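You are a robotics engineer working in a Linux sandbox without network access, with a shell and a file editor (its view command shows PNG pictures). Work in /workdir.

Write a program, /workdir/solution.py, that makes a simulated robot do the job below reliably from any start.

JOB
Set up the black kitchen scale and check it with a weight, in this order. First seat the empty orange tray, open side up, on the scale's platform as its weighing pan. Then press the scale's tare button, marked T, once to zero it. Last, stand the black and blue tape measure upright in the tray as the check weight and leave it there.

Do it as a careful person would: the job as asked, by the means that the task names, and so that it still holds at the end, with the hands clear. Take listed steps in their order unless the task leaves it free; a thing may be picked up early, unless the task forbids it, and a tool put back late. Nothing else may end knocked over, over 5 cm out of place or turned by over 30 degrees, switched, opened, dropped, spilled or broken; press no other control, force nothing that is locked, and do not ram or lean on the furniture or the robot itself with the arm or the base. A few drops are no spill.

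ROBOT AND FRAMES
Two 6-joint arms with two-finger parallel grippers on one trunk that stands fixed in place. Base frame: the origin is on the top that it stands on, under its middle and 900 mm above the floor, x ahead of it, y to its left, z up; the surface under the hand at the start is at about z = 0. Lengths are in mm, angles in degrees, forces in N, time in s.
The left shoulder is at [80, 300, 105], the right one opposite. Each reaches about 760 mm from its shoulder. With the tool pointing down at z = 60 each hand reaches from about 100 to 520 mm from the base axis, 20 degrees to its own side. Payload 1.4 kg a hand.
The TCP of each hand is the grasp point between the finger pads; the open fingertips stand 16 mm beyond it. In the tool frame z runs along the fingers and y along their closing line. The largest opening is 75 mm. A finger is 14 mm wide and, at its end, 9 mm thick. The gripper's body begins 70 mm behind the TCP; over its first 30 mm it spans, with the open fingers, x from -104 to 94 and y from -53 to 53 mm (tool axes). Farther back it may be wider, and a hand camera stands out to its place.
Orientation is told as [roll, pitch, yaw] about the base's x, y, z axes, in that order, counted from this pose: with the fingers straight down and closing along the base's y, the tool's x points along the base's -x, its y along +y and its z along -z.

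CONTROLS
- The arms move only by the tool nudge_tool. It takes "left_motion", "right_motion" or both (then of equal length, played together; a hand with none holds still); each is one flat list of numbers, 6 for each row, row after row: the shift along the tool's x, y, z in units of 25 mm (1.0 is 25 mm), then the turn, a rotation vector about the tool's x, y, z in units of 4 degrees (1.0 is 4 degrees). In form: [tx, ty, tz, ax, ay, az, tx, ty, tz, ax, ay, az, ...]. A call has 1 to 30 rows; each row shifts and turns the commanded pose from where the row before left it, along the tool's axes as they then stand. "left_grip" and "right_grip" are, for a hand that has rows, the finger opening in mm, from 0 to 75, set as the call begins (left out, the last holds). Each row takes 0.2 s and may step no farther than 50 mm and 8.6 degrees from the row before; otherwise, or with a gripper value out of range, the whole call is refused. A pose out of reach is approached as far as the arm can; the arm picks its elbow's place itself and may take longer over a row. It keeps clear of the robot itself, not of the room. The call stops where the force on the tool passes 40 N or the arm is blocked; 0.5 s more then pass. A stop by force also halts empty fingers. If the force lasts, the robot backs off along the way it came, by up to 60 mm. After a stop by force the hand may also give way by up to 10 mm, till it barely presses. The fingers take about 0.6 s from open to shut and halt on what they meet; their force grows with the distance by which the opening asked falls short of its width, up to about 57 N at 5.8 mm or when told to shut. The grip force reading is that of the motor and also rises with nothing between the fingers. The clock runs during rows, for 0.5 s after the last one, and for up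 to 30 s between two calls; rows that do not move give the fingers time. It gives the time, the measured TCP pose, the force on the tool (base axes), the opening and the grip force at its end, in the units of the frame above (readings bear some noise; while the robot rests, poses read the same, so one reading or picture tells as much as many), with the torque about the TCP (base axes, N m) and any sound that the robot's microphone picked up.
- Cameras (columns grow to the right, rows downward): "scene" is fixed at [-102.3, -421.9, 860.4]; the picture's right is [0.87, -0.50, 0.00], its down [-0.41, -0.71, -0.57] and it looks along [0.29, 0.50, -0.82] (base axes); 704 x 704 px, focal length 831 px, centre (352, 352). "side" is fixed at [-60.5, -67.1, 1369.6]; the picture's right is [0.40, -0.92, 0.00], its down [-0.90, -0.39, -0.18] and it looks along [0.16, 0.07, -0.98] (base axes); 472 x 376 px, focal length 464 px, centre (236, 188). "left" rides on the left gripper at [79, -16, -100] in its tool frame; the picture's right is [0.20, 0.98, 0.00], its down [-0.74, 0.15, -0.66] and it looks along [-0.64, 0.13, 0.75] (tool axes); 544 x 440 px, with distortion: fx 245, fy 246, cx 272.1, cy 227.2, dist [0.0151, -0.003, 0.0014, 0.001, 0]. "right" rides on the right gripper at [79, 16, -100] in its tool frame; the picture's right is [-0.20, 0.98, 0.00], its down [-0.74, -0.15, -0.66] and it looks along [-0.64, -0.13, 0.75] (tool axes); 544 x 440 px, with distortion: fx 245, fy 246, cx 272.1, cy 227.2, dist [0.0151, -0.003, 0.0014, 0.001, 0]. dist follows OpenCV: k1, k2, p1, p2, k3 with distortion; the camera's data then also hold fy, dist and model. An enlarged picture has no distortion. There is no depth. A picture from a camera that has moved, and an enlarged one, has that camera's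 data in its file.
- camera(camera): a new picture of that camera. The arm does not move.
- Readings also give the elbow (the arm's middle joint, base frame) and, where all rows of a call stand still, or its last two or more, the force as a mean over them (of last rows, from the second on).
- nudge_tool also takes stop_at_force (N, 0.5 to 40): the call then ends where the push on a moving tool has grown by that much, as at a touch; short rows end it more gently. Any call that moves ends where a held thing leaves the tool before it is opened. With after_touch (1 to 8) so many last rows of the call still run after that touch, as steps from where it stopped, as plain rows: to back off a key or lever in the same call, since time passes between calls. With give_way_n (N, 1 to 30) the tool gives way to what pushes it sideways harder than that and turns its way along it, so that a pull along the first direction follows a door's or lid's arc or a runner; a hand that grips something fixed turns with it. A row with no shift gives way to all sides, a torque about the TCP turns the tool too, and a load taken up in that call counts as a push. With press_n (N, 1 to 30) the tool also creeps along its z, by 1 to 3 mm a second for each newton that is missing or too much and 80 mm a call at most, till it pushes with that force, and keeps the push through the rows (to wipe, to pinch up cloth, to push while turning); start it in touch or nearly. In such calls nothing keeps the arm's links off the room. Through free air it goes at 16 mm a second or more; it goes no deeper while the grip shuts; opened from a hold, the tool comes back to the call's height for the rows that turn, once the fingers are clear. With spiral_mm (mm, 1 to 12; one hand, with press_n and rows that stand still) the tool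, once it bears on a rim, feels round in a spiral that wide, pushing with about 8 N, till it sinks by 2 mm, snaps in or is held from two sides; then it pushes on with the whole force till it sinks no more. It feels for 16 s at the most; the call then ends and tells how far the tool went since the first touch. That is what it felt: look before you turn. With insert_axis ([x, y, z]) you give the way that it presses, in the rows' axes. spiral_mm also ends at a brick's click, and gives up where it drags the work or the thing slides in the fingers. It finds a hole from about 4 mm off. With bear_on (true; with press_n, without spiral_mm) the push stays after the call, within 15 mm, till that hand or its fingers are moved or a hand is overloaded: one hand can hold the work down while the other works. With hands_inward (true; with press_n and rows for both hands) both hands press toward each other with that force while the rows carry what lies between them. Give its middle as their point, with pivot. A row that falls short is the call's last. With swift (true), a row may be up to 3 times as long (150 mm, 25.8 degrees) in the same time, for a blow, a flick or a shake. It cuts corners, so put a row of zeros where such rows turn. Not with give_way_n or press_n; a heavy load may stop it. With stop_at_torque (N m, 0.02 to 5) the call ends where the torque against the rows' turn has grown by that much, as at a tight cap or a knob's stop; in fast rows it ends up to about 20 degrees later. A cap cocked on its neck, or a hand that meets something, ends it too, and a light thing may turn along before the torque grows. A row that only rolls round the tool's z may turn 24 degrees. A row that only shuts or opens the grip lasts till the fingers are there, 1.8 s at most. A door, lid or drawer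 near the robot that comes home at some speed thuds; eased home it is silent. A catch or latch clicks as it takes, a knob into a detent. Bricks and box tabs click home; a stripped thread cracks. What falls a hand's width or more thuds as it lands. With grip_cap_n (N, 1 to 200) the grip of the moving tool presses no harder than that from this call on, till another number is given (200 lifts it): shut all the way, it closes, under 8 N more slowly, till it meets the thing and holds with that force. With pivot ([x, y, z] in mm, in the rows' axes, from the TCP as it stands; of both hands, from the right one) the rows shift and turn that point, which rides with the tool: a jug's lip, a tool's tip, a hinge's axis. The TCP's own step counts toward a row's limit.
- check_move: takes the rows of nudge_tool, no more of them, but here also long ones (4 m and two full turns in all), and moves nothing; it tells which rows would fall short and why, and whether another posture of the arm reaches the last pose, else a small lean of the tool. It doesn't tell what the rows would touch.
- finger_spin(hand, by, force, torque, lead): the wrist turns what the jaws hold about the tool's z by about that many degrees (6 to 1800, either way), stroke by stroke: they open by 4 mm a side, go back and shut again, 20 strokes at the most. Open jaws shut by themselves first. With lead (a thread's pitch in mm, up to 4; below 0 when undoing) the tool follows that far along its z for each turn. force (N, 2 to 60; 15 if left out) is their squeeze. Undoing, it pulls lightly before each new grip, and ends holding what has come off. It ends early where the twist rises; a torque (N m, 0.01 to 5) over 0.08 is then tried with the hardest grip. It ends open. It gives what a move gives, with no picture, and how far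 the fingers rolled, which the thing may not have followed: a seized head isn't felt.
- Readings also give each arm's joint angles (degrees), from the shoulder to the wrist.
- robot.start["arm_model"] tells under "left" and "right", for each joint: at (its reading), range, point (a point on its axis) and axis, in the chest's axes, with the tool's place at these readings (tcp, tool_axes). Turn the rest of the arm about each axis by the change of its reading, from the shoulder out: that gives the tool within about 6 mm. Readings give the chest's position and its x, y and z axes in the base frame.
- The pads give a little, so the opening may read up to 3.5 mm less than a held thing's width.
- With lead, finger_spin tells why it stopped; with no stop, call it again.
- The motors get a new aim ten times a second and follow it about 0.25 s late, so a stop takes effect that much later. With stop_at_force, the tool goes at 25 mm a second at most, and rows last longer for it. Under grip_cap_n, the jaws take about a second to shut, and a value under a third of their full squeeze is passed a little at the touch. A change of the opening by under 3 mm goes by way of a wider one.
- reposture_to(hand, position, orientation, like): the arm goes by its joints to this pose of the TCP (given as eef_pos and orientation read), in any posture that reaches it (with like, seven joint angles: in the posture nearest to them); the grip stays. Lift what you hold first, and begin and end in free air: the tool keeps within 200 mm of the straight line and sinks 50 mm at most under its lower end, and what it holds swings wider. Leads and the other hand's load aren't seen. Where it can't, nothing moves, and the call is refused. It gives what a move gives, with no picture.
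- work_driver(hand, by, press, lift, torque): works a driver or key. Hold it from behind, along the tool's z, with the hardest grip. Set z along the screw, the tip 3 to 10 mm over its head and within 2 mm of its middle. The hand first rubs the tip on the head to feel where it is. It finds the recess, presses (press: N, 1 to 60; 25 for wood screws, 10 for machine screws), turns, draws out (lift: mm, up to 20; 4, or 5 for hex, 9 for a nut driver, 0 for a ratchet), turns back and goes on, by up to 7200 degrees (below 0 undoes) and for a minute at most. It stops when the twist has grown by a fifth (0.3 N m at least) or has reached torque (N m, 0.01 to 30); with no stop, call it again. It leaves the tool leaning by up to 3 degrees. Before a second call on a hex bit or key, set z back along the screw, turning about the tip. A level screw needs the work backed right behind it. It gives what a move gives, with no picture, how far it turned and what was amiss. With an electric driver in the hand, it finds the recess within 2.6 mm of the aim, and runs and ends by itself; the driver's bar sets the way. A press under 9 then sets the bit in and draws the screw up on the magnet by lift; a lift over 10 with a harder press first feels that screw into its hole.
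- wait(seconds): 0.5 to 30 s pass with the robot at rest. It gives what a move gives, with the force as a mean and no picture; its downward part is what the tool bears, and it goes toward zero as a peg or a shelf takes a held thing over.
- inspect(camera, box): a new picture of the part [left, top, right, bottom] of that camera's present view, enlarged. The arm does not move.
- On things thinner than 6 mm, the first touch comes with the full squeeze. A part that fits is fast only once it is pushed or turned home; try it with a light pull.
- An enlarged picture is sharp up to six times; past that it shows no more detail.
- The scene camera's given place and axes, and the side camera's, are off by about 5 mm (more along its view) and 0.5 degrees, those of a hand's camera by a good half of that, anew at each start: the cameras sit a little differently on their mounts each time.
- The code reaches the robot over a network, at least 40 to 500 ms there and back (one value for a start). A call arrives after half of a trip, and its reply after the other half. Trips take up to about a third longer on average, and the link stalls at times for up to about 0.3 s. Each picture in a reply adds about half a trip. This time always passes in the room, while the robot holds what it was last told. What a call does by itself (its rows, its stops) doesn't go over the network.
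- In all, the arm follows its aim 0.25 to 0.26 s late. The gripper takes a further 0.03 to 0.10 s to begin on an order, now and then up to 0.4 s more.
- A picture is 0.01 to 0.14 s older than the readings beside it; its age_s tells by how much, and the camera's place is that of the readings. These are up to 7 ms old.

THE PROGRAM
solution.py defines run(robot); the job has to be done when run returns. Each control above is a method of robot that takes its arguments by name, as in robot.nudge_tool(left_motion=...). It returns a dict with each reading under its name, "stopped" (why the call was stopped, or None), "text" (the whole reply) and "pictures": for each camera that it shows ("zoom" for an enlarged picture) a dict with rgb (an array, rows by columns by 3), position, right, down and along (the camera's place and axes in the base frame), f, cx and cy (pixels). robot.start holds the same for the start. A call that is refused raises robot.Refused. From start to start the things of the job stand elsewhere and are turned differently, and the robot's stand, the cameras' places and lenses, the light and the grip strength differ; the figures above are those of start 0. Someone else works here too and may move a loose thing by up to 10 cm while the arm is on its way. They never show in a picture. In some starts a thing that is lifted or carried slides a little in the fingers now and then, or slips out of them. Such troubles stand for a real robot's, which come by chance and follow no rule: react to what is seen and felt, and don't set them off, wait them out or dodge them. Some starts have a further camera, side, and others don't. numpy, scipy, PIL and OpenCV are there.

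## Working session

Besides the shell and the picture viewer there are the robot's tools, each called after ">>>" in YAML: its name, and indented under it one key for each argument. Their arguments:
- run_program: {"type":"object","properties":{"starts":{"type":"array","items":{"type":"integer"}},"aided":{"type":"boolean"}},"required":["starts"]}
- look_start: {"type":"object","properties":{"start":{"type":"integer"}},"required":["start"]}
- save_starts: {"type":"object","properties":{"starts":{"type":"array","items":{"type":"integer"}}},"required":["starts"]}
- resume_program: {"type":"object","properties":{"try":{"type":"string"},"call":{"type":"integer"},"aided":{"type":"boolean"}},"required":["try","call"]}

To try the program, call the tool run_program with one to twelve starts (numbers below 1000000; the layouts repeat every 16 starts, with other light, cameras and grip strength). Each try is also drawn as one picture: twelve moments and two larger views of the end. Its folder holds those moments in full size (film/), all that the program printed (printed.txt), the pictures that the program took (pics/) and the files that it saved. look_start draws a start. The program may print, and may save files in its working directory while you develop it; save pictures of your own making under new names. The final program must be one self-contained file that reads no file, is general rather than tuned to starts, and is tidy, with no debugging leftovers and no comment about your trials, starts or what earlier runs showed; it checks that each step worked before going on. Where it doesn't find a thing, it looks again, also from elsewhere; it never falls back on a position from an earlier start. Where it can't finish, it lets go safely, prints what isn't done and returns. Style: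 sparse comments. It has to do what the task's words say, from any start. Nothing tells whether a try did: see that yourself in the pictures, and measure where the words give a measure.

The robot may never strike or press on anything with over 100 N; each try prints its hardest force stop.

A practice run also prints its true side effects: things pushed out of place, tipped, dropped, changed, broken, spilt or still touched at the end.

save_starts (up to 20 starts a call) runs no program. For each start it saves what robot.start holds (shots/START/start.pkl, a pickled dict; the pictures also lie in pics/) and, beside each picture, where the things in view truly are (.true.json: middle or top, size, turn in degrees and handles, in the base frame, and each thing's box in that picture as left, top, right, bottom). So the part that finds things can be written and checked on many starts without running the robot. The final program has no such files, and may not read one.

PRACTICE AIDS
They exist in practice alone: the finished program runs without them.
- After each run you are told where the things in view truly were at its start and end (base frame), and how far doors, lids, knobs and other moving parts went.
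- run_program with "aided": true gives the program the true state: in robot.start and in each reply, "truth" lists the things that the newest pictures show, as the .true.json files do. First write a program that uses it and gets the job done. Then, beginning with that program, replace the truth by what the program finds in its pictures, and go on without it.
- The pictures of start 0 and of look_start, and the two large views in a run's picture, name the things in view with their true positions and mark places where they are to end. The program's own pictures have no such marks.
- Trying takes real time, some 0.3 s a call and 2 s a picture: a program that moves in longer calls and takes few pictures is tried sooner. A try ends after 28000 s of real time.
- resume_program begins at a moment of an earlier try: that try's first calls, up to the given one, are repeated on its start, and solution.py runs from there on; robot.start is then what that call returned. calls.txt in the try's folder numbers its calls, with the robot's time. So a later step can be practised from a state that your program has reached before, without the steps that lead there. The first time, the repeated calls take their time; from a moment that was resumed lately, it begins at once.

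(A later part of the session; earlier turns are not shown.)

```bash
cd /workdir/dev; cat p1_geom.py p2_vision.py
```

```text
"""Seat the tray on the kitchen scale, tare it, and stand the tape measure in the tray.

Lengths are in mm and angles in degrees; a pose is a 4x4 matrix in the base frame.
"""
import copy
import itertools
import math
from collections import Counter, namedtuple
from contextlib import suppress

import cv2
import numpy as np
from scipy import ndimage
from scipy.linalg import block_diag
from scipy.spatial.distance import cdist
from scipy.spatial.transform import Rotation

# ---------------------------------------------------------------- geometry


def turn(axis, angle):
    i, j = {'x': (1, 2), 'y': (2, 0), 'z': (0, 1)}[axis]
    c, s = math.cos(math.radians(angle)), math.sin(math.radians(angle))
    T = np.eye(4)
    T[i, i], T[i, j], T[j, i], T[j, j] = c, -s, s, c
    return T


def shift(x=0.0, y=0.0, z=0.0):
    T = np.eye(4)
    T[:3, 3] = x, y, z
    return T


def twist(rotvec):
    T = np.eye(4)
    T[:3, :3] = cv2.Rodrigues(np.radians(np.asarray(rotvec, float)))[0]
    return T


def inv(T):
    out = np.eye(4)
    out[:3, :3] = T[:3, :3].T
    out[:3, 3] = -T[:3, :3].T @ T[:3, 3]
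    return out


def carry(T, points):
    return np.asarray(points, float) @ T[:3, :3].T + T[:3, 3]


def place(T):
    return T[:3, 3]


def heading(T):
    return math.degrees(math.atan2(T[1, 0], T[0, 0]))


def lean(T):
    return math.degrees(math.acos(np.clip(T[2, 2], -1, 1)))


def rotvec(A, B):
    return Rotation.from_matrix(A[:3, :3].T @ B[:3, :3]).as_rotvec(degrees=True)


def apart(A, B):
    return np.linalg.norm(place(A) - place(B)), np.linalg.norm(rotvec(A, B))


def blend(A, B, s):
    T = A @ twist(rotvec(A, B) * s)
    T[:3, 3] = place(A) + (place(B) - place(A)) * s
    return T


def block(xs, ys, zs):
    return np.array(list(itertools.product(xs, ys, zs)), float)


def slab(length, width, radius, zs):
    """Corner points of a rounded rectangle at the heights zs."""
    return np.array([(sx * (length / 2 - radius + radius * math.cos(a)), sy * (width / 2 - radius + radius * math.sin(a)), z)
                     for sx in (-1, 1) for sy in (-1, 1) for a in np.linspace(0, math.pi / 2, 6) for z in zs])


def wheel(x, z, radius, ys):
    return np.array([(x + radius * math.cos(a), y, z + radius * math.sin(a))
                     for a in np.arange(0, 2 * math.pi, math.pi / 12) for y in ys])


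def strut(a, b, spacing=14.0):
    return np.linspace(a, b, 2 + int(math.dist(a, b) / spacing))


# ---------------------------------------------------------------- the robot

DOWN = np.diag([-1.0, 1.0, -1.0, 1.0])
SIDES = {'left': 1, 'right': -1}
UPPER_ARM, FOREARM, WRIST = 264.0, (245.0, 0.0, 60.0), 74.0
TOOL = shift(44.0, 0.0, 166.3)
JOINT_LOW = np.array([-148.0, -88.0, 2.0, -88.0, -88.0, -118.0])
JOINT_HIGH = np.array([148.0, 118.0, 175.0, 88.0, 88.0, 118.0])
FINGERTIP = 16.0


def pointing(yaw, tilt):
    """Tool turned by yaw, its fingers swung forward by tilt from straight down."""
    return turn('z', yaw) @ turn('y', -tilt) @ DOWN


def foot(side):
    return np.array([60.0, 300.0 * SIDES[side], 0.0])


def links(side, q):
    """Frames of the shoulder, elbow, wrist pitch joint, wrist centre and tool."""
    shoulder = shift(*foot(side)) @ turn('z', q[0]) @ shift(20, 0, 105) @ turn('y', q[1])
    elbow = shoulder @ shift(z=UPPER_ARM) @ turn('y', q[2] - 90)
    pitch = elbow @ shift(*FOREARM) @ turn('y', q[3] - 90)
    wrist = pitch @ shift(z=-WRIST)
    return shoulder, elbow, pitch, wrist, wrist @ turn('x', q[4]) @ turn('z', q[5]) @ DOWN @ TOOL


def forward(side, q):
    return links(side, q)[-1]


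def inverse(side, T, stretch=508.0):
    """Joint angles for a tool pose, or None if the wrist would be farther out than stretch."""
    x, y, z = place(T @ inv(TOOL)) - foot(side)
    azimuth = math.degrees(math.atan2(y, x))
    R = turn('z', -azimuth) @ T @ DOWN
    pitch = math.atan2(R[0, 2], R[2, 2])
    r, h = math.hypot(x, y) - 20 + WRIST * math.sin(pitch), z - 105 + WRIST * math.cos(pitch)
    d, fore = math.hypot(r, h), math.hypot(*FOREARM)
    if not 60 < d < stretch:
        return None
    lift = math.atan2(r, h) - math.acos((UPPER_ARM ** 2 + d * d - fore ** 2) / (2 * UPPER_ARM * d))
    bend = math.pi + math.atan2(FOREARM[2], FOREARM[0]) - math.acos((UPPER_ARM ** 2 + fore ** 2 - d * d) / (2 * UPPER_ARM * fore))
    rest = lift, bend, pitch + math.pi - lift - bend, -math.asin(np.clip(R[1, 2], -1, 1)), math.atan2(R[1, 0], R[1, 1])
    return np.array([azimuth, *np.degrees(rest)])


# A piece is the convex hull of its points, grown by its radius.
Piece = namedtuple('Piece', 'points radius')


def finger_pieces(gap):
    pieces = []
    for s in (-1, 1):
        inner, tip, root = s * gap / 2, s * (gap / 2 + 6), s * (gap / 2 + 24)
        edges = [((7, tip, 16), (7, root, -62)), ((-7, tip, 16), (-55, root, -52)),
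                 ((7, inner, 16), (7, inner, -62)), ((-7, inner, 16), (-52, inner, -40))]
        pieces.append(Piece(np.vstack([strut(a, b) for a, b in edges]), 0.0))
    return pieces


def palm_pieces(side, gap):
    s = -SIDES[side]
    return [Piece(block((-104, -78, -52), (s * (gap / 2 - 20), s * (gap / 2 + 24)), (-54, -72)), 0.0),
            Piece(block((-96, -72, -48, -24, 2), (-50, -25, 0, 25, 50), (-70, -95)), 0.0),
            Piece(strut((-44, 0, -115), (-44, 0, -180)), 31.0)]


def camera_pieces(side):
    y = -16 * SIDES[side]
    return [Piece(np.array([[82.0, y, -103.0]]), 19.0), Piece(strut((70, y, -108), (0, y, -128)), 8.0)]


def link_pieces(side, q):
    shoulder, elbow, pitch, wrist, _ = links(side, q)
    return [Piece(strut(foot(side) + (0, 0, 30), place(shoulder), 30), 46.0),
            Piece(strut(place(shoulder), place(elbow), 30), 40.0),
            Piece(carry(elbow, strut((0, 0, 0), (40, 0, 55), 30)), 50.0),
            Piece(carry(elbow, strut((40, 0, 60), FOREARM, 30)), 38.0),
            Piece(np.vstack([strut(place(pitch), place(wrist), 30), carry(wrist, strut((30, 0, 0), (70, 0, 0), 30))]), 40.0)]


def moved(T, pieces):
    return [Piece(carry(T, p.points), p.radius) for p in pieces]


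def spheres(pieces):
    return np.vstack([p.points for p in pieces]), np.concatenate([np.full(len(p.points), p.radius) for p in pieces])


# A solid is an upright box with rounded edges; with a wall it is a hollow one.
Solid = namedtuple('Solid', 'length width radius height wall')


def distance(solid, pose, points):
    x, y, z = carry(inv(pose), points).T
    a, b = np.abs(x) - solid.length / 2 + solid.radius, np.abs(y) - solid.width / 2 + solid.radius
    level = np.hypot(np.maximum(a, 0), np.maximum(b, 0)) + np.minimum(np.maximum(a, b), 0) - solid.radius
    if solid.wall:
        level = np.abs(level + solid.wall / 2) - solid.wall / 2
    upright = np.abs(z - solid.height / 2) - solid.height / 2
    return np.hypot(np.maximum(level, 0), np.maximum(upright, 0)) + np.minimum(np.maximum(level, upright), 0)


def post(radius, height):
    return Solid(2 * radius, 2 * radius, radius, height, 0)


ARM_MOUNT = Solid(76, 204, 0, 52, 0)
MAST_FOOT = [post(51, 40), post(44, 56), post(34, 96)]
MAST_POLE = [Piece(strut((3, 0, 95), (-140, 0, 510), 20), 21.0), Piece(strut((-140, 0, 510), (-150, 0, 620), 20), 24.0)]

# ---------------------------------------------------------------- the things

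# A part is convex and of one colour; facing is None for a main body, else the way its face looks.
Part = namedtuple('Part', 'points colour facing weight')
UPRIGHT = np.eye(4)


class Model(namedtuple('Model', 'name parts solid stances middle radius symmetry grain')):
    __hash__, __eq__ = object.__hash__, object.__eq__


TRAY_FLOOR = 3.0
TRAY = Model('tray', [Part(slab(149.6, 108.4, 11, (1.5, 29.7)), 'orange', None, 1.0)],
             Solid(150, 110, 10, 30, 3), [UPRIGHT], np.array([0, 0, 15.0]), 93.0, 180, 3.0)

PLATFORM = shift(14.5, 0, 18)
BUTTON = shift(-86, -55, 21)
DISPLAY = block((-98.2, -73.8), (-30.2, 30.2), (18,))
UNIT_WIDTH, DIGIT_WIDTH = 17.5, 12.0
SCALE = Model('scale', [Part(slab(220, 170, 20, (12, 18)), 'black', None, 1.0), Part(DISPLAY, 'pale', (0, 0, 1), 0.6)],
              Solid(220, 170, 18, 18, 0), [UPRIGHT], np.array([0, 0, 18.0]), 139.0, 360, 3.0)

TAPE_PROFILE = [(32, 0), (35, 3), (35, 27), (33, 39), (30, 47.5), (25, 55), (18.5, 60), (11, 63.2), (3, 64.6)]
ON_SIDE = [shift(0, 32, 17) @ turn('x', 90), shift(0, -32, 17) @ turn('x', -90)]
ON_EDGE = [shift(z=33.8) @ turn('y', angle) @ shift(z=-32) for angle in (-101, 101)]
TAPE = Model('tape measure',
             [Part(np.array([(s * x, y, z) for x, z in TAPE_PROFILE for s in (-1, 1) for y in (-15.5, 15.5)]), 'dark', None, 1.0),
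              Part(carry(shift(20.5, 0, 59) @ turn('y', 42), slab(18, 16, 6, (0, 4.5))), 'blue', (0.67, 0, 0.74), 0.4),
              Part(wheel(-1, 31, 27, (-15.5, -18.5)), 'blue', (0, -1, 0), 0.3),
              Part(wheel(-1, 31, 27, (15.5, 18.5)), 'blue', (0, 1, 0), 0.3),
              Part(block((-21, 19), (-18.5,), (18, 43)), None, (0, -1, 0), 0.0),
              Part(block((-12, 10), (18.5, 20), (7, 54)), None, (0, 1, 0), 0.0)],
             Solid(71, 37, 3, 66, 0), [UPRIGHT, *ON_SIDE, *ON_EDGE], np.array([0, 0, 32.0]), 50.0, 360, 1.5)
TAPE_FACE = TAPE.parts[2]

# Tall things on the bench that the hands have to pass.
GLUE_STICK = Model('glue stick', [Part(slab(25, 25, 12.5, (10, 92)), 'purple', None, 1.0)],
                   post(14, 93), [UPRIGHT], np.array([0, 0, 50.0]), 30.0, 1, 2.0)
JAR = Model('jar', [Part(slab(56, 56, 28, (86, 102)), 'orange', None, 1.0)],
            post(33, 103), [UPRIGHT], np.array([0, 0, 95.0]), 35.0, 1, 2.0)

# The ring round the foot of the robot's mast marks the origin.
RING = Model('ring', [Part(slab(99, 99, 49.5, (0, 40)), 'grey', None, 1.0),
                      Part(np.vstack([slab(74, 74, 4, (42, 56)), slab(52, 52, 4, (96,))]), None, (0, 0, 1), 0.0)],
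             MAST_FOOT[0], [UPRIGHT], np.array([0, 0, 20.0]), 50.0, 1, 2.0)


def finger_model(gap):
    """Both fingers in the tool's frame."""
    sections = [block((front, back), (gap / 2, gap / 2 + thick), (z,))
                for z, front, back, thick in ((14.8, 5.7, -6, 2.5), (-13, 7, -27.7, 6.5), (-40, 7, -47, 17.6))]
    parts = [Part(np.vstack(pair) * (1, s, 1), 'dark', None, 1.0) for s in (-1, 1) for pair in zip(sections, sections[1:])]
    return Model('fingers', parts, None, [UPRIGHT], np.zeros(3), 50.0, 360, 1.5)


def body(model):
    return [Piece(np.vstack([part.points for part in model.parts]), 0.0)]


def outline(model):
    s = model.solid
    corners = block((-s.length / 2, s.length / 2), (-s.width / 2, s.width / 2), (0,))[[0, 1, 3, 2, 0]]
    ring = np.vstack([strut(a, b, 18) for a, b in zip(corners, corners[1:])])
    return [Piece(np.vstack([ring, ring + (0, 0, s.height)]), 0.0)]


def nearest_stance(model, pose):
    return max(model.stances, key=lambda stance: stance[2, :3] @ pose[2, :3])


def on_edge(pose):
    return abs(pose[2, 0]) > 0.7


def on_side(pose):
    return abs(pose[2, 1]) > 0.7


def lowest(model, pose):
    return carry(pose, body(model)[0].points)[:, 2].min()


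# ---------------------------------------------------------------- pictures

BARE_BENCH = block(np.arange(-60, 160, 10), np.arange(-600, 600, 10), (0,))
WOOD_OVER_GRIPPER = np.array([0.145, -0.31, 0.95])


def ramp(x, low, high):
    return np.clip((x - low) / (high - low), 0, 1)


def hull(uv):
    return cv2.convexHull(uv.astype(np.float32), returnPoints=False).ravel()


def fill(image, uv, value, grow=0.0):
    outline = np.round(np.clip(uv[hull(uv)] - 0.5, -3e4, 3e4) * 8).astype(np.int32)
    cv2.fillConvexPoly(image, outline, value, cv2.LINE_8, 3)
    if grow >= 0.5:
        cv2.polylines(image, [np.vstack([outline, outline[:1]])], False, value, min(int(2 * grow + 1), 500), cv2.LINE_8, 3)


class View:
    """An undistorted picture with its camera, its colour maps and what the robot hides in it."""

    def __init__(self, picture, tone=None):
        self.f, self.centre = picture['f'], np.array([picture['cx'], picture['cy']])
        self.pose = np.eye(4)
        self.pose[:3] = np.stack([picture[k] for k in ('right', 'down', 'along', 'position')], 1)
        self.pose[:3, :3] = Rotation.from_matrix(self.pose[:3, :3]).as_matrix()
        rgb = np.ascontiguousarray(picture['rgb'])
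        self.size = np.array(rgb.shape[1::-1])
        self.depth = np.full(rgb.shape[:2], 1e5, np.float32)
        if 'dist' in picture:
            ideal = np.array([[self.f, 0, self.centre[0] - 0.5], [0, self.f, self.centre[1] - 0.5], [0, 0, 1]])
            real = ideal.copy()
            real[1, 1] = picture.get('fy', self.f)
            lens = real, np.asarray(picture['dist'], float), None, ideal
            self.depth[cv2.undistort(np.full(rgb.shape[:2], 255, np.uint8), *lens) < 255] = 0
            rgb = cv2.undistort(rgb, *lens)
        self.rgb = rgb
        r, g, b = np.moveaxis(np.log(cv2.GaussianBlur(rgb.astype(np.float32), (0, 0), 0.7) + 2), 2, 0)
        logs = np.stack([r - g, b - g, g], 2)
        self.tone = self.wood_tone(logs, 'dist' in picture) if tone is None else tone
        red, blue, light = np.moveaxis(logs - self.tone.astype(np.float32), 2, 0)
        dark = ramp(2.5 * np.minimum(blue, 0.6) - light, 0.65, 1.15) * ramp(red, 0.3, 0.15)
        self.maps = {
            'orange': ramp(red - blue, 0.25, 0.5) * ramp(red, 0.08, 0.2) * ramp(blue, 0.1, 0.0),
            'grey': ramp(blue - red, 0.12, 0.3),
            'dark': dark,
            'black': dark * ramp(blue - red, 0.74, 0.6),
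            'blue': ramp(blue - red, 0.5, 0.78) * ramp(red, -0.1, -0.18) * ramp(light, -2.1, -1.7),
            'pale': ramp(light, -0.75, -0.3) * ramp(blue - red, 0.15, 0.3) * ramp(blue, 0.5, 0.4),
            'purple': ramp(blue, 0.6, 0.8) * ramp(red, 0.05, 0.15)}

    def wood_tone(self, logs, on_hand):
        """Log colour of the bench top, against which all colours are judged."""
        if not on_hand:
            uv = self.project(BARE_BENCH)[0].astype(int)
            pixels = logs[tuple(uv[((uv >= 0) & (uv < self.size)).all(1)].T[::-1])]
            yellow = pixels[:, 0] - pixels[:, 1]
            return np.median(pixels[yellow > np.percentile(yellow, 75) - 0.15], 0)
        tone = np.median(logs[385:435, 200:350].reshape(-1, 3), 0) + WOOD_OVER_GRIPPER
        pixels = logs[::3, ::3].reshape(-1, 3)
        for _ in range(3):
            near = pixels[(np.abs(pixels - tone) < (0.08, 0.11, 0.6)).all(1)]
            if len(near) > 0.04 * len(pixels):
                tone = np.median(near, 0)
        return tone

    def project(self, points, pose=None):
        local = carry(inv(self.pose if pose is None else pose), points)
        depth = np.maximum(local[..., 2], 5.0)
        return self.centre + self.f * local[..., :2] / depth[..., None], depth

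    def behind(self, pieces, margin):
        """The same view with these pieces standing in it."""
        view = copy.copy(self)
        view.depth = self.depth.copy()
        for points, radius in pieces:
            uv, depth = self.project(points)
            ahead = depth > radius + 20
            if ahead.any():
                cover = np.zeros(self.depth.shape, np.uint8)
                fill(cover, uv[ahead], 1, (radius + margin) * self.f / np.median(depth[ahead]))
                view.depth[cover > 0] = np.minimum(view.depth[cover > 0], np.median(depth[ahead]))
        return view

    def box(self, point, radius):
        """The part of the picture round a point, or None if that lies outside."""
        uv, depth = self.project(point)
        reach = radius * self.f / depth
        low, high = np.clip([uv - reach, uv + reach], 0, self.size).astype(int)
        return [*map(int, low), *map(int, high)] if np.all(high - low > max(reach, 16)) else None

    def sample(self, image, uv):
        uv = (uv - 0.5).astype(np.float32)
        return cv2.remap(image, uv[..., 0], uv[..., 1], cv2.INTER_LINEAR)

    def visible(self, uv, depth, colour):
        """Where a colour can be judged: not behind the robot, nor, if it is dark like the robot, in front of it."""
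        uv = (uv - 0.5).astype(np.float32)
        free = cv2.remap(self.depth, uv[..., 0], uv[..., 1], cv2.INTER_NEAREST)
        return (free > (1e4 if colour in ('grey', 'dark', 'black') else depth)) & (depth > 5)

    def falls(self, colour, at, normals, depth, search):
        """Where a colour ends along the normals through some points, how sharply, and whether that can be seen."""
        step = np.maximum(0.5 * self.f / depth, 0.5)
        span = max(int(search * np.median(self.f / depth / step)), 3)
        line = at[:, None] + np.arange(-span - 4, span + 5)[None, :, None] * (step[:, None] * normals)[:, None]
        seen = self.visible(line, depth[:, None] + 10, colour)
        drop = ndimage.correlate1d(self.sample(self.maps[colour], line), np.array([1, 2, 2, 3, 0, -3, -2, -2, -1]) / 8, 1)
        drop = (drop * ndimage.minimum_filter1d(seen, 9, 1))[:, 4:-4]
        offsets = np.arange(-span, span + 1)
        peak = np.argmax(drop * (1 - 0.3 * (offsets / span) ** 2), 1)
        steepest = drop[np.arange(len(at)), peak]
        around = np.clip(drop - 0.6 * steepest[:, None], 0, None) * (np.abs(offsets - offsets[peak][:, None]) <= 3)
        offset = (around * offsets).sum(1) / np.maximum(around.sum(1), 1e-6)
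        return at + (offset * step)[:, None] * normals, steepest, seen[:, span:span + 9].all(1) | (steepest > 0.2)

    def overhead(self, corner, cells, grain, height, colours):
        """Each colour's map and visibility, resampled on a level grid whose columns run along x."""
        x, y = np.meshgrid(*(corner[k] + (np.arange(cells[k]) + 0.5) * grain for k in (0, 1)))
        uv, depth = self.project(np.stack([x, y, np.full_like(x, height)], -1))
        seen = {colour: self.visible(uv, depth - 30, colour).astype(np.float32) for colour in colours}
        return {colour: self.sample(self.maps[colour], uv) * seen[colour] for colour in colours}, seen


def aspect(part, pose, eye):
    """How squarely a part faces the eye, from -1 to 1."""
    toward = carry(inv(pose), eye) - part.points.mean(0)
    return 1.0 if part.facing is None else np.dot(part.facing, toward) / np.linalg.norm(toward)


def front_to_back(model, pose, eye):
    def layer(part):
        return 0 if part.facing is None else np.sign(aspect(part, pose, eye))
    return sorted((p for p in model.parts if p.colour or layer(p) > 0), key=lambda p: (-layer(p), p.colour is not None))


def stencil(model, pose, eye, half):
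    """How the thing should look on the level grid through its middle: (colour, sign, weight, mask) terms."""
    middle = carry(pose, model.middle)
    labels = np.zeros((2 * half, 2 * half), np.uint8)
    parts = front_to_back(model, pose, eye)[::-1]
    for index, part in enumerate(parts, 1):
        rays = carry(pose, part.points) - eye
        flat = eye[:2] + rays[:, :2] * ((middle[2] - eye[2]) / np.minimum(rays[:, 2:], -5))
        fill(labels, (flat - middle[:2]) / model.grain + half, index)
    halo = cv2.dilate(labels, np.ones((9, 9), np.uint8)).astype(bool) & (labels == 0)
    terms = [(model.parts[0].colour, -1, 1.0, halo)]
    for index, part in enumerate(parts, 1):
        mask = labels == index
        if part.colour:
            terms.append((part.colour, 1, part.weight * min(mask.sum() / 60, 1) * ramp(abs(aspect(part, pose, eye)), 0.2, 0.5), mask))
        if part.facing is None and len(colours_of(model)) > 1:
            terms.append((model.parts[1].colour, -1, 0.5, mask))
    return terms


def colours_of(model):
    return {part.colour for part in model.parts if part.colour}


def match(view, model, pose, reach, yaws):
    """Best (score, pose) of the thing, slid by up to reach and turned about the vertical by one of yaws."""
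    eye, middle, best = place(view.pose), carry(pose, model.middle), (-1.0, pose)
    slant = min(math.dist(middle, eye) / max(eye[2] - middle[2], 1), 4)
    half, slack = int((model.radius + model.middle[2] * slant) / model.grain) + 5, int(reach / model.grain)
    maps, seen = view.overhead(middle[:2] - (half + slack) * model.grain, (2 * (half + slack),) * 2, model.grain, middle[2],
                               colours_of(model))
    for yaw in yaws:
        turned = displaced(model, pose, (0, 0, 0, 0, 0, yaw))
        total, weights = 0.0, 0.0
        for colour, sign, weight, mask in stencil(model, turned, eye, half):
            if weight > 0 and mask.any():
                mask = (mask / mask.sum()).astype(np.float32)
                share = cv2.matchTemplate(seen[colour], mask, cv2.TM_CCORR)
                total += sign * weight * (2 * cv2.matchTemplate(maps[colour], mask, cv2.TM_CCORR) - share) / np.maximum(share, 0.4)
                weights += weight
        row, col = np.unravel_index(np.argmax(total), total.shape)
        if total[row, col] / weights > best[0]:
            best = total[row, col] / weights, shift((col - slack) * model.grain, (row - slack) * model.grain) @ turned
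    return best


def likely_spots(view, model, count=4):
    """Places on the bench where the colours of the thing gather."""
    grain, corner = 4.0, np.array([-160.0, -880.0])
    maps, seen = view.overhead(corner, (230, 440), grain, model.middle[2], colours_of(model))
    def mean(colour, width):
        size = (int(width / grain),) * 2
        return cv2.blur(maps[colour], size) / np.maximum(cv2.blur(seen[colour], size), 0.4)
    colour = model.parts[0].colour
    score = mean(colour, model.radius) - 0.6 * mean(colour, 2.6 * model.radius)
    if model is TAPE:
        score = (mean('dark', 70) - 0.6 * mean('dark', 140) - 0.5 * mean('blue', 70)) * ramp(mean('blue', 60), 0.005, 0.03)
    spots = []
    while len(spots) < count and score.max() > 0.06:
        row, col = np.unravel_index(np.argmax(score), score.shape)
        spots.append(corner + (col + 0.5, row + 0.5) * np.array(grain))
        cv2.circle(score, (int(col), int(row)), int((model.radius + 20) / grain), 0, -1)
    return spots


def edges(view, model, pose, camera, search):
    """Points of the thing's outlines, their normals in the picture, the edges found along these, and their clearness."""
    parts, found = front_to_back(model, pose, place(camera)), []
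    shapes = [view.project(carry(pose, part.points), camera) for part in parts]
    outlines = [uv[hull(uv)].astype(np.float32) for uv, _ in shapes]
    for index, (part, (uv, depth)) in enumerate(zip(parts, shapes)):
        if part.colour is None:
            continue
        detail = part.facing is not None and aspect(part, pose, place(camera)) > 0.3
        colour = part.colour if detail else model.parts[0].colour
        covers = outlines[:index] + ([] if detail else outlines[index + 1:])
        ring, pixel = hull(uv), view.f / np.median(depth)
        outline, solid = uv[ring], part.points[ring]
        steps = np.roll(outline, -1, 0) - outline
        lengths = np.linalg.norm(steps, axis=1) + 1e-9
        marks = np.linspace(0, lengths.sum(), int(np.clip(lengths.sum() / pixel / (1.3 * model.grain), 8, 200)), endpoint=False)
        k = np.searchsorted(np.cumsum(lengths), marks, 'right')
        t = (marks - np.cumsum(lengths)[k] + lengths[k]) / lengths[k]
        near, far = depth[ring][k], np.roll(depth[ring], -1)[k]
        points = solid[k] + (t * near / (t * near + (1 - t) * far))[:, None] * (np.roll(solid, -1, 0) - solid)[k]
        at, depth = view.project(carry(pose, points), camera)
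        normals = steps[k][:, ::-1] * (1, -1) / lengths[k][:, None]
        normals *= np.sign(((at - outline.mean(0)) * normals).sum(1))[:, None]
        free = np.array([all(cv2.pointPolygonTest(o, tuple(p), True) < -(pixel if detail else 0) for o in covers) for p in at])
        targets, drop, visible = view.falls(colour, at, normals, depth, search)
        shadow = (colour == 'dark') & (carry(pose, points)[:, 2] < lowest(model, pose) + 2) & (drop < 0.85)
        found.append([a[free & visible & ~shadow] for a in (points, normals, targets, ramp(drop, 0.2, 0.5), np.full(len(at), not detail))])
    return [np.concatenate(a) for a in zip(*found)]


# Support is the share of the visible outlines that edges confirm; length and marks are those of the body and of its details.
Fit = namedtuple('Fit', 'pose camera x cov support length marks surprise')


def fit(view, model, poses, cov, start=(), searches=(14, 9, 5, 3, 2), noise=2.5):
    """Fit outlines to edges. poses(x) gives the poses of the thing and the camera; x has mean zero and covariance cov."""
    x, prior = np.r_[start, np.zeros(len(cov) - len(start))], np.linalg.inv(cov)
    for search in np.repeat(searches, 2):
        points, normals, targets, clear, main = edges(view, model, *poses(x), search)
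        if len(points) < 8:
            return Fit(*poses(x), x, cov, 0.0, 0.0, 0.0, 0.0)
        def misses(x):
            pose, camera = poses(x)
            uv, depth = view.project(carry(pose, points), camera)
            return ((uv - targets) * normals).sum(1) * depth / view.f
        miss = misses(x)
        slopes = np.stack([(misses(x + 0.01 * e) - miss) / 0.01 for e in np.eye(len(x))], 1)
        weight = clear / (1 + (miss / (0.5 * search)) ** 2) / noise ** 2
        hessian = prior + slopes.T @ (weight[:, None] * slopes)
        x = x - np.linalg.solve(hessian, prior @ x + slopes.T @ (weight * miss))
    good = clear * (np.abs(misses(x)) < 2.0)
    lengths = 1.3 * model.grain * good[main].sum(), 1.3 * model.grain * good[~main].sum()
    return Fit(*poses(x), x, np.linalg.inv(hessian), good.mean(), *lengths, x @ prior @ x)


def displaced(model, pose, x):
    """The pose shifted by x[:3] and turned about its middle by x[3:], along the base's axes."""
    middle = carry(pose, model.middle)
    return shift(*(middle + x[:3])) @ twist(x[3:6]) @ shift(*-middle) @ pose


def displacement(model, a, b):
    return np.r_[carry(b, model.middle) - carry(a, model.middle), a[:3, :3] @ rotvec(a, b)]


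def fit_fixed(view, model, pose, spread=(20, 20, 0.3, 0.3, 0.3, 20)):
    return fit(view, model, lambda x: (displaced(model, pose, x), view.pose), np.diag(spread) ** 2)


def strength(found):
    return found.support * (found.length + found.marks)


def convincing(model, found, known=False):
    """Whether a fit shows the thing; where it wasn't expected, its details must show too."""
    support, marks = (0.5, 0) if known else {SCALE: (0.52, 80), TAPE: (0.6, 20), JAR: (0.7, 0)}.get(model, (0.6, 0))
    return found.support > support and found.marks >= marks and found.length + found.marks > (1.1 if known else 2.4) * model.radius


def read_display(view, scale):
    """The number of digits that the scale shows, or None if they can't be made out."""
    along, up = np.meshgrid(np.arange(27.5, -27.5, -0.2), np.arange(10.8, -10.8, -0.2))
    uv, depth = view.project(carry(scale, DISPLAY.mean(0) + np.stack([up, along, 0 * up], -1)))
    if not view.visible(uv, depth, 'pale').all():
        return None
    green = cv2.GaussianBlur(view.sample(view.rgb[..., 1].astype(np.float32), uv), (0, 0), 1.0)
    ink = 1 - green / np.maximum(cv2.morphologyEx(green, cv2.MORPH_CLOSE, np.ones((23, 23))), 1)
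    _, _, boxes, _ = cv2.connectedComponentsWithStats((ink > max(0.45 * np.percentile(ink, 97), 0.12)).astype(np.uint8))
    signs = [(left, left + width) for left, _, width, height, _ in boxes[1:] * 0.2 if height > 6 and width > 2]
    if len(signs) < 2 or abs(np.min(signs) + np.max(signs) - 55) > 8:
        return None
    return max(1, round((np.ptp(signs) - UNIT_WIDTH) / DIGIT_WIDTH))
```

```bash
cd /workdir/dev; cat p3_motion.py p4_cell.py
```

```text
# ---------------------------------------------------------------- the arms

class Setback(Exception):
    """A step went wrong; the job looks again and goes on from what it finds."""


TUCKED = (-12.0, 95.0, 85.0)
CLUTTER = 42.0
ROOMY = 25.0
GUARD = 7.0
MAST_SOLIDS = [(solid, UPRIGHT) for solid in MAST_FOOT]
MOUNT_SOLIDS = [(ARM_MOUNT, shift(*foot(side))) for side in SIDES]
OPEN = 75.0
LEAST_GAP = {TRAY: 1.0, TAPE: 20.0}


class Room:
    """What one arm has to keep clear of."""

    def __init__(self, arm, poses, without=None):
        self.side, self.offsets = arm.side, arm.offsets[:6]
        self.solids = MAST_SOLIDS + [(m.solid, pose) for m, pose in poses.items() if m is not without]
        self.balls = spheres(MAST_POLE + arm.other.pieces(arm.other.parking))
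        stops = [poses[m] for m in (TAPE, TRAY, SCALE) if m in poses] + [*arm.cell.vacated.values()] + [arm.origin] * bool(arm.held)
        stops = [place(pose)[:2] for pose in stops]
        self.track = np.vstack([strut(a, b, 30) for a in stops for b in stops]) if stops else np.zeros((1, 2))

    def margin(self, pieces, solids):
        points, radii = spheres(pieces)
        nearest = (cdist(points, self.balls[0]) - self.balls[1]).min(1)
        for solid, pose in solids:
            nearest = np.minimum(nearest, distance(solid, pose, points))
        return (nearest - radii).min()

    def headroom(self, pieces):
        """Margin over clutter, which is taken to be low near the things of the job and taller away from them."""
        points, radii = spheres(pieces)
        away = cdist(points[:, :2], self.track).min(1) + radii / 2
        return (points[:, 2] - radii - CLUTTER - np.clip(1.3 * (away - 120), 0, 100)).min()

    def clearance(self, q, gap, working=False, load=()):
        """Least margin round the arm; working fingers may go down among the clutter."""
        tool, arm = forward(self.side, q), link_pieces(self.side, q)
        tips, back = finger_pieces(gap), palm_pieces(self.side, gap) + camera_pieces(self.side)
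        fingers, body = moved(tool, tips + list(load)), moved(tool, back)
        (hand, thick), (own, wide) = spheres(fingers + body), spheres(arm[:2])
        if hand[:, 2].min() < 3:
            return -math.inf
        folded = (cdist(hand, own) - wide - thick[:, None]).min()
        # The robot stops the hand short of its body by its own readings; that is a hindrance, but no collision.
        read = moved(forward(self.side, q - self.offsets), tips + back)
        guarded = min(self.margin(read, MAST_SOLIDS) - GUARD, 2.5 * (min(self.margin(read, MOUNT_SOLIDS), folded) - GUARD))
        return min(self.margin(fingers + body + arm[1:], self.solids), self.headroom(body if working else body + fingers) + 10,
                   folded, 3 * np.logaddexp(0, guarded / 3))


class Arm:
    """One arm. Its readings are off by joint offsets, which are learnt from what its camera sees."""

    def __init__(self, cell, side):
        self.cell, self.side = cell, side
        self.offsets = np.zeros(9)
        self.cov = np.diag([1.0, 1, 1, 2, 3, 3, 2.5, 2.5, 2.5]) ** 2
        self.learnt_at = self.joints_read
        self.held, self.hold, self.origin = None, None, None
        self.parking = self.tucked(55.0 * SIDES[side])
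        self.mounted(cell.readings['pictures'][side])

    @property
    def other(self):
        return next(arm for arm in self.cell.arms if arm is not self)

    def reading(self, name):
        return self.cell.readings[f'{self.side}_{name}']

    @property
    def gap(self):
        return self.reading('finger_gap')

    @property
    def joints_read(self):
        a, s = self.reading('joint angles'), SIDES[self.side]
        return np.array([-s * a[0], a[1], a[3], a[4], s * (a[5] - 90), s * a[6]])

    @property
    def joints(self):
        return self.joints_read + self.offsets[:6]

    @property
    def pose(self):
        return forward(self.side, self.joints)

    @property
    def load(self):
        return self.pose @ inv(self.hold)

    def pieces(self, q):
        hand = finger_pieces(self.gap) + palm_pieces(self.side, self.gap) + camera_pieces(self.side)
        return moved(forward(self.side, q), hand) + link_pieces(self.side, q)

    def slack(self, q):
        """How near any joint comes to its limit."""
        return min((q - self.offsets[:6] - JOINT_LOW).min(), (JOINT_HIGH + self.offsets[:6] - q).min())

    def solve(self, T, spare=0.0):
        """Joint angles for a pose, or None if any comes within spare of its limit."""
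        q = inverse(self.side, T, 511 - 2.5 * spare)
        return q if q is not None and self.slack(q) > spare else None

    def swing(self, stops):
        """A path that runs evenly through the joints from stop to stop."""
        path = []
        for a, b in zip(stops, stops[1:]):
            poses = [forward(self.side, q) for q in np.linspace(a, b, 7)]
            steps = 6 * max(max(d / 40, t / 7.5) for d, t in map(apart, poses, poses[1:]))
            path += list(np.linspace(a, b, 2 + int(steps))[1:])
        return path

    def glide(self, start, end, step, via=(), spare=0.0):
        """A path along straight lines that turns the tool the way round that its wrist allows, or None."""
        a, b = inverse(self.side, start, 516), self.solve(end, spare)
        if a is None or b is None:
            return None
        yaw = (b - a)[[0, 5]].sum()
        rest = turn('z', -yaw) @ end
        corners = np.array([place(start), *via, place(end)])
        along = np.r_[0, np.cumsum(np.linalg.norm(np.diff(corners, axis=0), axis=1) + 1e-6)]
        path = []
        for s in np.linspace(0, 1, 2 + int(max(along[-1] / step, max(abs(yaw), apart(start, end)[1]) * 4 / step)))[1:]:
            T = turn('z', s * yaw) @ blend(start, rest, s)
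            T[:3, 3] = [np.interp(s * along[-1], along, c) for c in corners.T]
            path.append(self.solve(T, min(spare - 1, 2)))
        return None if any(q is None for q in path) else path

    def rows(self, path):
        if path is None:
            raise Setback(f'the {self.side} hand cannot get there')
        poses = [forward(self.side, q) for q in [self.joints_read, *np.clip(np.array(path) - self.offsets[:6], JOINT_LOW, JOINT_HIGH)]]
        rows = []
        for a, b in zip(poses, poses[1:]):
            d, t = apart(a, b)
            stops = [blend(a, b, s) for s in np.linspace(0, 1, 2 + int(max(d / 48, t / 8.3)))]
            rows += [np.r_[place(inv(p) @ n) / 25, rotvec(p, n) / 4] for p, n in zip(stops, stops[1:])]
        return rows

    def nudge(self, rows, gap=None, **options):
        if gap is not None:
            options[f'{self.side}_grip'] = float(min(gap, OPEN))
        stopped = self.cell.call('nudge_tool', **{f'{self.side}_motion': [float(v) for v in np.ravel(rows)]}, **options)['stopped']
        if self.held and self.gap < LEAST_GAP[self.held]:
            raise Setback(f'the {self.held.name} slipped out of the fingers')
        return stopped

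    def follow(self, path, gap=None, chunk=12, **options):
        if path is None:
            raise Setback(f'the {self.side} hand cannot get there')
        for part in np.array_split(np.array(path), math.ceil(len(path) / chunk)):
            stopped = self.nudge(self.rows(part)[:30], gap, **options)
            gap = None
            if stopped:
                raise Setback(f'the {self.side} arm was stopped: {stopped}')
        if apart(self.pose, forward(self.side, path[-1]))[0] > 30:
            raise Setback(f'the {self.side} hand fell short')

    def go(self, T, step=20.0, gap=None, **options):
        self.follow(self.glide(self.pose, T, step), gap, **options)

    def settle(self, T, within=2.0):
        for _ in range(2):
            if max(apart(self.pose, T)) > within:
                self.go(T, 10)

    def upward(self, height):
        """The row that moves the tool straight up."""
        return np.r_[self.pose[2, :3] * height / 25, 0, 0, 0]

    def lower(self, T):
        """Go down in short steps to a pose, or until something bears the tool."""
        free = self.reading('contact_force')[2]
        for _ in range(20):
            height, force = place(self.pose)[2] - place(T)[2], self.reading('contact_force')[2]
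            if height < 1.5 or force > max(free + 3, 0.5):
                break
            free = min(free, force)
            self.nudge(self.rows(self.glide(self.pose, shift(z=max(height - 5, 0)) @ T, 10))[:27] + [np.zeros(6)] * 3)

    def withdraw(self):
        """Back off along the fingers, leaning the hand if the wrist needs it, or else straight up."""
        pitch_axis = (inv(self.pose) @ turn('z', self.joints[0]))[:3, 1]
        ends = (self.pose @ shift(z=-back) @ twist(-tilt * pitch_axis) for back in (50, 35, 20) for tilt in (0, 6, 12))
        try:
            self.follow(next(filter(None, (self.glide(self.pose, end, 12) for end in ends)), None))
        except Setback:
            self.go(shift(z=45) @ self.pose, 12)

    def grip(self, gap):
        self.nudge(np.zeros((4, 6)), gap)

    @staticmethod
    def tucked(azimuth, roll=0.0):
        return np.array([azimuth, *TUCKED, 0.0, roll])

    def way_out(self, room, q, gap):
        """Small steps of the joints from q toward more room."""
        steps, trail = np.array([(*s, 0, 0) for s in itertools.product((-2, 0, 2), (-2, 0, 2), (-3, 0, 3), (-3, 0, 3))]), [q]
        while room.clearance(trail[-1], gap) < ROOMY and len(trail) < 12:
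            trail.append(max(trail[-1] + steps, key=lambda p: room.clearance(p, gap) + 5 * min(self.slack(p) - 2, 0)))
        return trail

    def way(self, room, start, goal, gap):
        """The shortest of a few paths between two sets of joint angles that leaves enough room, or None."""
        out, back = self.way_out(room, start, gap), self.way_out(room, goal, gap)[::-1]
        a, b = out[-1], back[0]
        middle = (a + b) / 2
        ends, high = (self.tucked(a[0], a[5]), self.tucked(b[0], b[5])), self.tucked(middle[0], middle[5])
        ways = [[], [(middle + high) / 2], [high], [(a + ends[0]) / 2, (b + ends[1]) / 2], ends,
                [ends[0], self.tucked(a[0]), self.tucked(b[0]), ends[1]]]
        paths = [self.swing([a, *way, b]) for way in ways]
        enough = min(ROOMY + 10, room.clearance(a, gap) - 2, room.clearance(b, gap) - 2)
        margins = [min(enough, *(room.clearance(q, gap) for q in path)) for path in paths]
        return out[1:] + paths[int(np.argmax(margins))] + back[1:] if max(margins) >= min(enough, 5) else None

    def route(self, goal, gap=None):
        """A path for the empty hand to the joint angles goal, if need be with a stop in the open, or None."""
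        room, wide = Room(self, self.cell.poses), max(self.gap, gap or 0)
        for via in [], [self.tucked(-35.0 * SIDES[self.side])], [self.parking]:
            stops = [self.joints, *via, goal]
            legs = [self.way(room, a, b, wide) for a, b in zip(stops, stops[1:])]
            if all(legs):
                return sum(legs, [])
        return None

    def travel(self, goal, gap=None):
        if goal is not self.parking:
            self.other.park()
        path = None if goal is None else self.route(goal, gap)
        if path is None:
            raise Setback(f'no free way for the {self.side} arm')
        self.follow(path, gap)

    def park(self):
        """Get out of the way; tells whether that took a move."""
        away = np.abs(self.joints - self.parking).max() > 12
        if away:
            self.travel(self.parking)
        return away

    def mounted(self, picture, tone=None):
        """A view with the camera's place on the tool, whose error is learnt from where it shows the open fingers."""
        view, (roll, pitch, yaw) = View(picture, tone), self.reading('orientation')
        view.mount = inv(shift(*self.reading('eef_pos')) @ turn('z', yaw) @ turn('y', pitch) @ turn('x', roll) @ DOWN) @ view.pose
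        def poses(x):
            return UPRIGHT, shift(*self.offsets[6:] + x[6:9]) @ view.mount @ twist(x[9:])
        if tone is None and self.gap > OPEN - 10 and self.cov[6:, 6:].trace() > 0.6:
            found = fit(view, finger_model(self.gap), poses, block_diag(self.cov, 0.1 * np.eye(3)), searches=(7, 5, 3, 2), noise=0.8)
            note('mount', self.side, found.x[6:], found.length, found.support, found.cov[6:9, 6:9].trace())
            if found.length > 170:
                self.offsets, self.cov = self.offsets + found.x[:9], found.cov[:9, :9]
        return view

    def view(self, box=None, tone=None):
        """A picture of the hand's camera, placed where the camera is believed to be."""
        if box is None:
            picture = self.cell.call('camera', camera=self.side)['pictures'][self.side]
        else:
            picture = self.cell.call('inspect', camera=self.side, box=box)['pictures']['zoom']
        view = self.mounted(picture, tone)
        view.pose = self.camera(view, self.offsets)
        own = self.pieces(self.joints)
        return view.behind(own[:4], 4).behind(own[7:9] + self.other.pieces(self.other.joints) + MAST_POLE, 8)

    def camera(self, view, offsets):
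        return forward(self.side, self.joints_read + offsets[:6]) @ shift(*offsets[6:]) @ view.mount

    def measure(self, view, model, pose, spread, start):
        """Fit a thing that is expected at pose, together with the arm's offsets and their scatter."""
        def poses(x):
            return displaced(model, pose, x), self.camera(view, self.offsets + x[6:15]) @ shift(*x[15:18]) @ twist(x[18:])
        travel = np.abs(self.joints_read - self.learnt_at)
        drift = np.r_[0.15 + 0.015 * travel + 0.006 * travel.max(), 0, 0, 0]
        cov = block_diag(np.diag(spread) ** 2, self.cov + np.diag(drift) ** 2, np.diag([1.2] * 3 + [0.5] * 3) ** 2)
        return fit(view, model, poses, cov, displacement(model, pose, start))

    def learn(self, view, found):
        self.offsets, self.cov, self.learnt_at = self.offsets + found.x[6:15], found.cov[6:15, 6:15], self.joints_read
        view.pose = self.camera(view, self.offsets)

# ---------------------------------------------------------------- finding the things

NEIGHBOURS = (JAR, GLUE_STICK)

# Scatter of a believed pose, along and about the base's axes.
EXACT = 0.5, 0.5, 0.5, 0.3, 0.3, 0.3
CLOSE = 2.5, 2.5, 0.5, 0.4, 0.4, 2
ROUGH = 3.5, 3.5, 0.5, 0.4, 0.4, 1.5
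UNKNOWN = 25, 25, 0.5, 0.4, 0.4, 15
ASKEW = 25, 25, 10, 10, 10, 15


class Cell:
    """The robot with its cameras, and what it knows of the bench."""

    def __init__(self, robot):
        self.robot, self.readings = robot, robot.start
        self.arms = [Arm(self, side) for side in SIDES]
        self.cameras = [name for name in ('scene', 'side') if name in robot.start['pictures']]
        self.aims, self.poses, self.spreads, self.vacated = {}, {}, {}, {}
        self.failed_grips, self.askew, self.dropped = [], set(), set()
        self.pressed = self.clicked = self.tared = self.tumbled = self.looked_back = False

    def call(self, control, **arguments):
        try:
            reply = getattr(self.robot, control)(**arguments)
        except self.robot.Refused as refusal:
            raise Setback(f'{control} was refused: {refusal}') from None
        if 'time_s' in reply:
            self.readings = reply
        return reply

    def fixed_view(self, camera, box=None, tone=None):
        """A picture of a fixed camera, whose place is corrected by where it shows the mast."""
        if box is None:
            picture = self.call('camera', camera=camera)['pictures'][camera]
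        else:
            picture = self.call('inspect', camera=camera, box=box)['pictures']['zoom']
        view, robot = View(picture, tone), MAST_POLE + [p for arm in self.arms for p in arm.pieces(arm.joints)]
        if box is None and camera not in self.aims:
            clear = view.behind(robot, 4)
            ring = fit_fixed(clear, RING, match(clear, RING, UPRIGHT, 26, [0])[1])
            note('ring', camera, RING, 0, ring, clear)
            if convincing(RING, ring):
                self.aims[camera] = shift(*-place(ring.pose))
        view.pose = self.aims.get(camera, UPRIGHT) @ view.pose
        return view.behind(robot, 4)

    def among_others(self, view, model):
        others = {SCALE: (TRAY, TAPE, JAR, RING), TRAY: (TAPE, JAR, RING), TAPE: (JAR, RING), RING: (TAPE,)}.get(model, ())
        poses = {RING: UPRIGHT, **self.poses, **{arm.held: arm.load for arm in self.arms if arm.held}}
        return view.behind([p for m in others if m in poses for p in moved(poses[m], body(m))], 3)

    def covers(self, base, spot, margin=0.0):
        if base not in self.poses:
            return False
        x, y, _ = carry(inv(self.poses[base]), (spot[0], spot[1], 0))
        return abs(x) < base.solid.length / 2 + margin and abs(y) < base.solid.width / 2 + margin

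    def resting(self, model, spot, stance):
        """The thing in that stance on whatever lies under the spot."""
        bases = {TRAY: {SCALE: SCALE.solid.height}, TAPE: {SCALE: SCALE.solid.height, TRAY: TRAY_FLOOR}}.get(model, {})
        return shift(spot[0], spot[1], sum(top for base, top in bases.items() if self.covers(base, spot))) @ stance

    def levelled(self, model, pose):
        stance = nearest_stance(model, pose)
        flat = pose @ inv(stance)
        return self.resting(model, place(flat), turn('z', heading(flat)) @ stance)

    def candidates(self, view, model, spots, reach):
        found = [match(view, model, self.resting(model, spot, stance), reach, range(0, model.symmetry, 12))
                 for spot in spots for stance in model.stances if not on_edge(stance)]
        return [self.levelled(model, pose) for score, pose in sorted(found, key=lambda f: -f[0])[:3] if score > 0.25]

    def spot(self, camera, view, model):
        """Look for a thing in a fixed camera's picture, and make sure of it in an enlarged one."""
        whole = self.among_others(view, model)
        for pose in self.candidates(whole, model, likely_spots(whole, model, 6), 45):
            box = view.box(carry(pose, model.middle), model.radius + 45)
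            if box:
                close = self.among_others(self.fixed_view(camera, box, view.tone), model)
                score, pose = match(close, model, pose, 15, range(0, model.symmetry, 6))
                found = fit_fixed(close, model, pose)
                note('fixed', camera, model, score, found, close)
                if score > 0.55 and convincing(model, found):
                    self.poses[model], self.spreads[model] = found.pose, ROUGH
                    return True
        return False

    def survey(self, models):
        """Find things with the fixed cameras; gives those that they don't show."""
        missing = list(models)
        for camera in self.cameras:
            if missing:
                view = self.fixed_view(camera)
                missing = [model for model in missing if not self.spot(camera, view, model)]
        return missing

    def accept(self, arm, view, model, found):
        if model not in self.askew and model not in NEIGHBOURS:
            arm.learn(view, found)
        self.poses[model], self.spreads[model] = found.pose, CLOSE

    def track(self, arm, view, model):
        """Measure a thing in a hand's picture near where it was last seen; one that has fallen may rest askew."""
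        close, known, spread = self.among_others(view, model), self.poses[model], ASKEW
        if model not in self.askew:
            known, spread = self.levelled(model, known), self.spreads[model]
        start = match(close, model, known, 60, range(-12, 13, 4) if model.symmetry > 1 else [0])[1]
        found = max((arm.measure(close, model, known, spread, s) for s in (known, start)), key=strength)
        if found.surprise > 25 and model not in self.askew:
            found = arm.measure(close, model, self.levelled(model, found.pose), UNKNOWN, found.pose)
        note('hand', arm.side, model, found.surprise, found, close)
        if convincing(model, found, apart(found.pose, known)[0] < 25) and found.surprise < 25:
            self.accept(arm, view, model, found)
            return True
        return False

    def search(self, arm, view, model, spots, reach):
        """Look for a thing in a hand's picture in any stance, also resting askew on something."""
        close = self.among_others(view, model)
        starts = self.candidates(close, model, spots, reach)
        for spread in [UNKNOWN] * (model not in self.askew) + [ASKEW] * (model in (TRAY, TAPE)):
            fits = [arm.measure(close, model, start, spread, start) for start in starts]
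            for found in sorted(fits, key=lambda f: -strength(f)):
                note('search', arm.side, model, found.surprise, found, close)
                if convincing(model, found) and found.surprise < 25:
                    if spread is ASKEW:
                        self.askew.add(model)
                    self.accept(arm, view, model, found)
                    return True
        return False

    def check_stance(self, arm, view):
        """Tell from a view of its face whether the tape measure rests on its base or on its round edge; from above both look alike."""
        close, known, fits = self.among_others(view, TAPE), self.poses[TAPE], []
        for roll, yaw in itertools.product((0, -101, 101, -130, 130, -160, 160), (0, 180)):
            start = displaced(TAPE, known, np.r_[0, 0, 0, roll * known[:3, 1]])
            start = match(close, TAPE, start, 30, (yaw - 10, yaw, yaw + 10))[1]
            fits.append(arm.measure(close, TAPE, start, ASKEW if roll else UNKNOWN, start))
            note('stance', arm.side, TAPE, strength(fits[-1]), fits[-1], close)
        found = max(fits, key=lambda f: strength(f) / (1 if lean(f.pose) < 45 else 1.2))
        self.tumbled = lean(found.pose) > 45 and convincing(TAPE, found)
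        if self.tumbled:
            self.poses[TAPE], self.spreads[TAPE] = self.levelled(TAPE, found.pose), UNKNOWN

    def take_bearing(self, arm, view):
        """Learn the arm's offsets from the mast's ring."""
        close = self.among_others(view, RING)
        found = max((arm.measure(close, RING, UPRIGHT, EXACT, s) for s in (UPRIGHT, match(close, RING, UPRIGHT, 30, [0])[1])), key=strength)
        note('bearing', arm.side, RING, found.surprise, found, close)
        if convincing(RING, found) and found.surprise < 25:
            arm.learn(view, found)

    def look(self, arm, *models):
        view = arm.view()
        if math.hypot(*place(arm.pose)) < 260:
            self.take_bearing(arm, view)
        for model in models:
            if not self.track(arm, view, model) and not self.search(arm, view, model, [place(self.poses[model])], 120):
                del self.poses[model]
                raise Setback(f'the {model.name} is not where it was')
        for neighbour in NEIGHBOURS:
            if neighbour not in self.poses:
                self.search(arm, view, neighbour, [s for s in likely_spots(view, neighbour, 3) if not self.covers(TRAY, s, 25)], 45)
            elif math.dist(place(self.poses[neighbour]), place(arm.pose)) < 260:
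                self.track(arm, view, neighbour)
        return view

    def find(self, *models):
        """Locate whatever is not known: from the fixed cameras, then with the arms out of the way, then from the hands."""
        missing = self.survey(m for m in models if m not in self.poses)
        if missing and any([arm.park() for arm in self.arms]):
            missing = self.survey(missing)
        for azimuth, arm in itertools.product((-10, -60, -95, 55, 110), self.arms):
            lookout = arm.tucked(azimuth * SIDES[arm.side])
            if missing and arm.route(lookout, OPEN):
                arm.travel(lookout, OPEN)
                view = arm.view()
                seen = [model for model in missing if self.search(arm, view, model, likely_spots(view, model), 45)]
                self.spreads.update(dict.fromkeys(seen, UNKNOWN))
                missing = self.survey(model for model in missing if model not in seen)
        if missing:
            raise Setback(f'the {missing[0].name} was not found')
```

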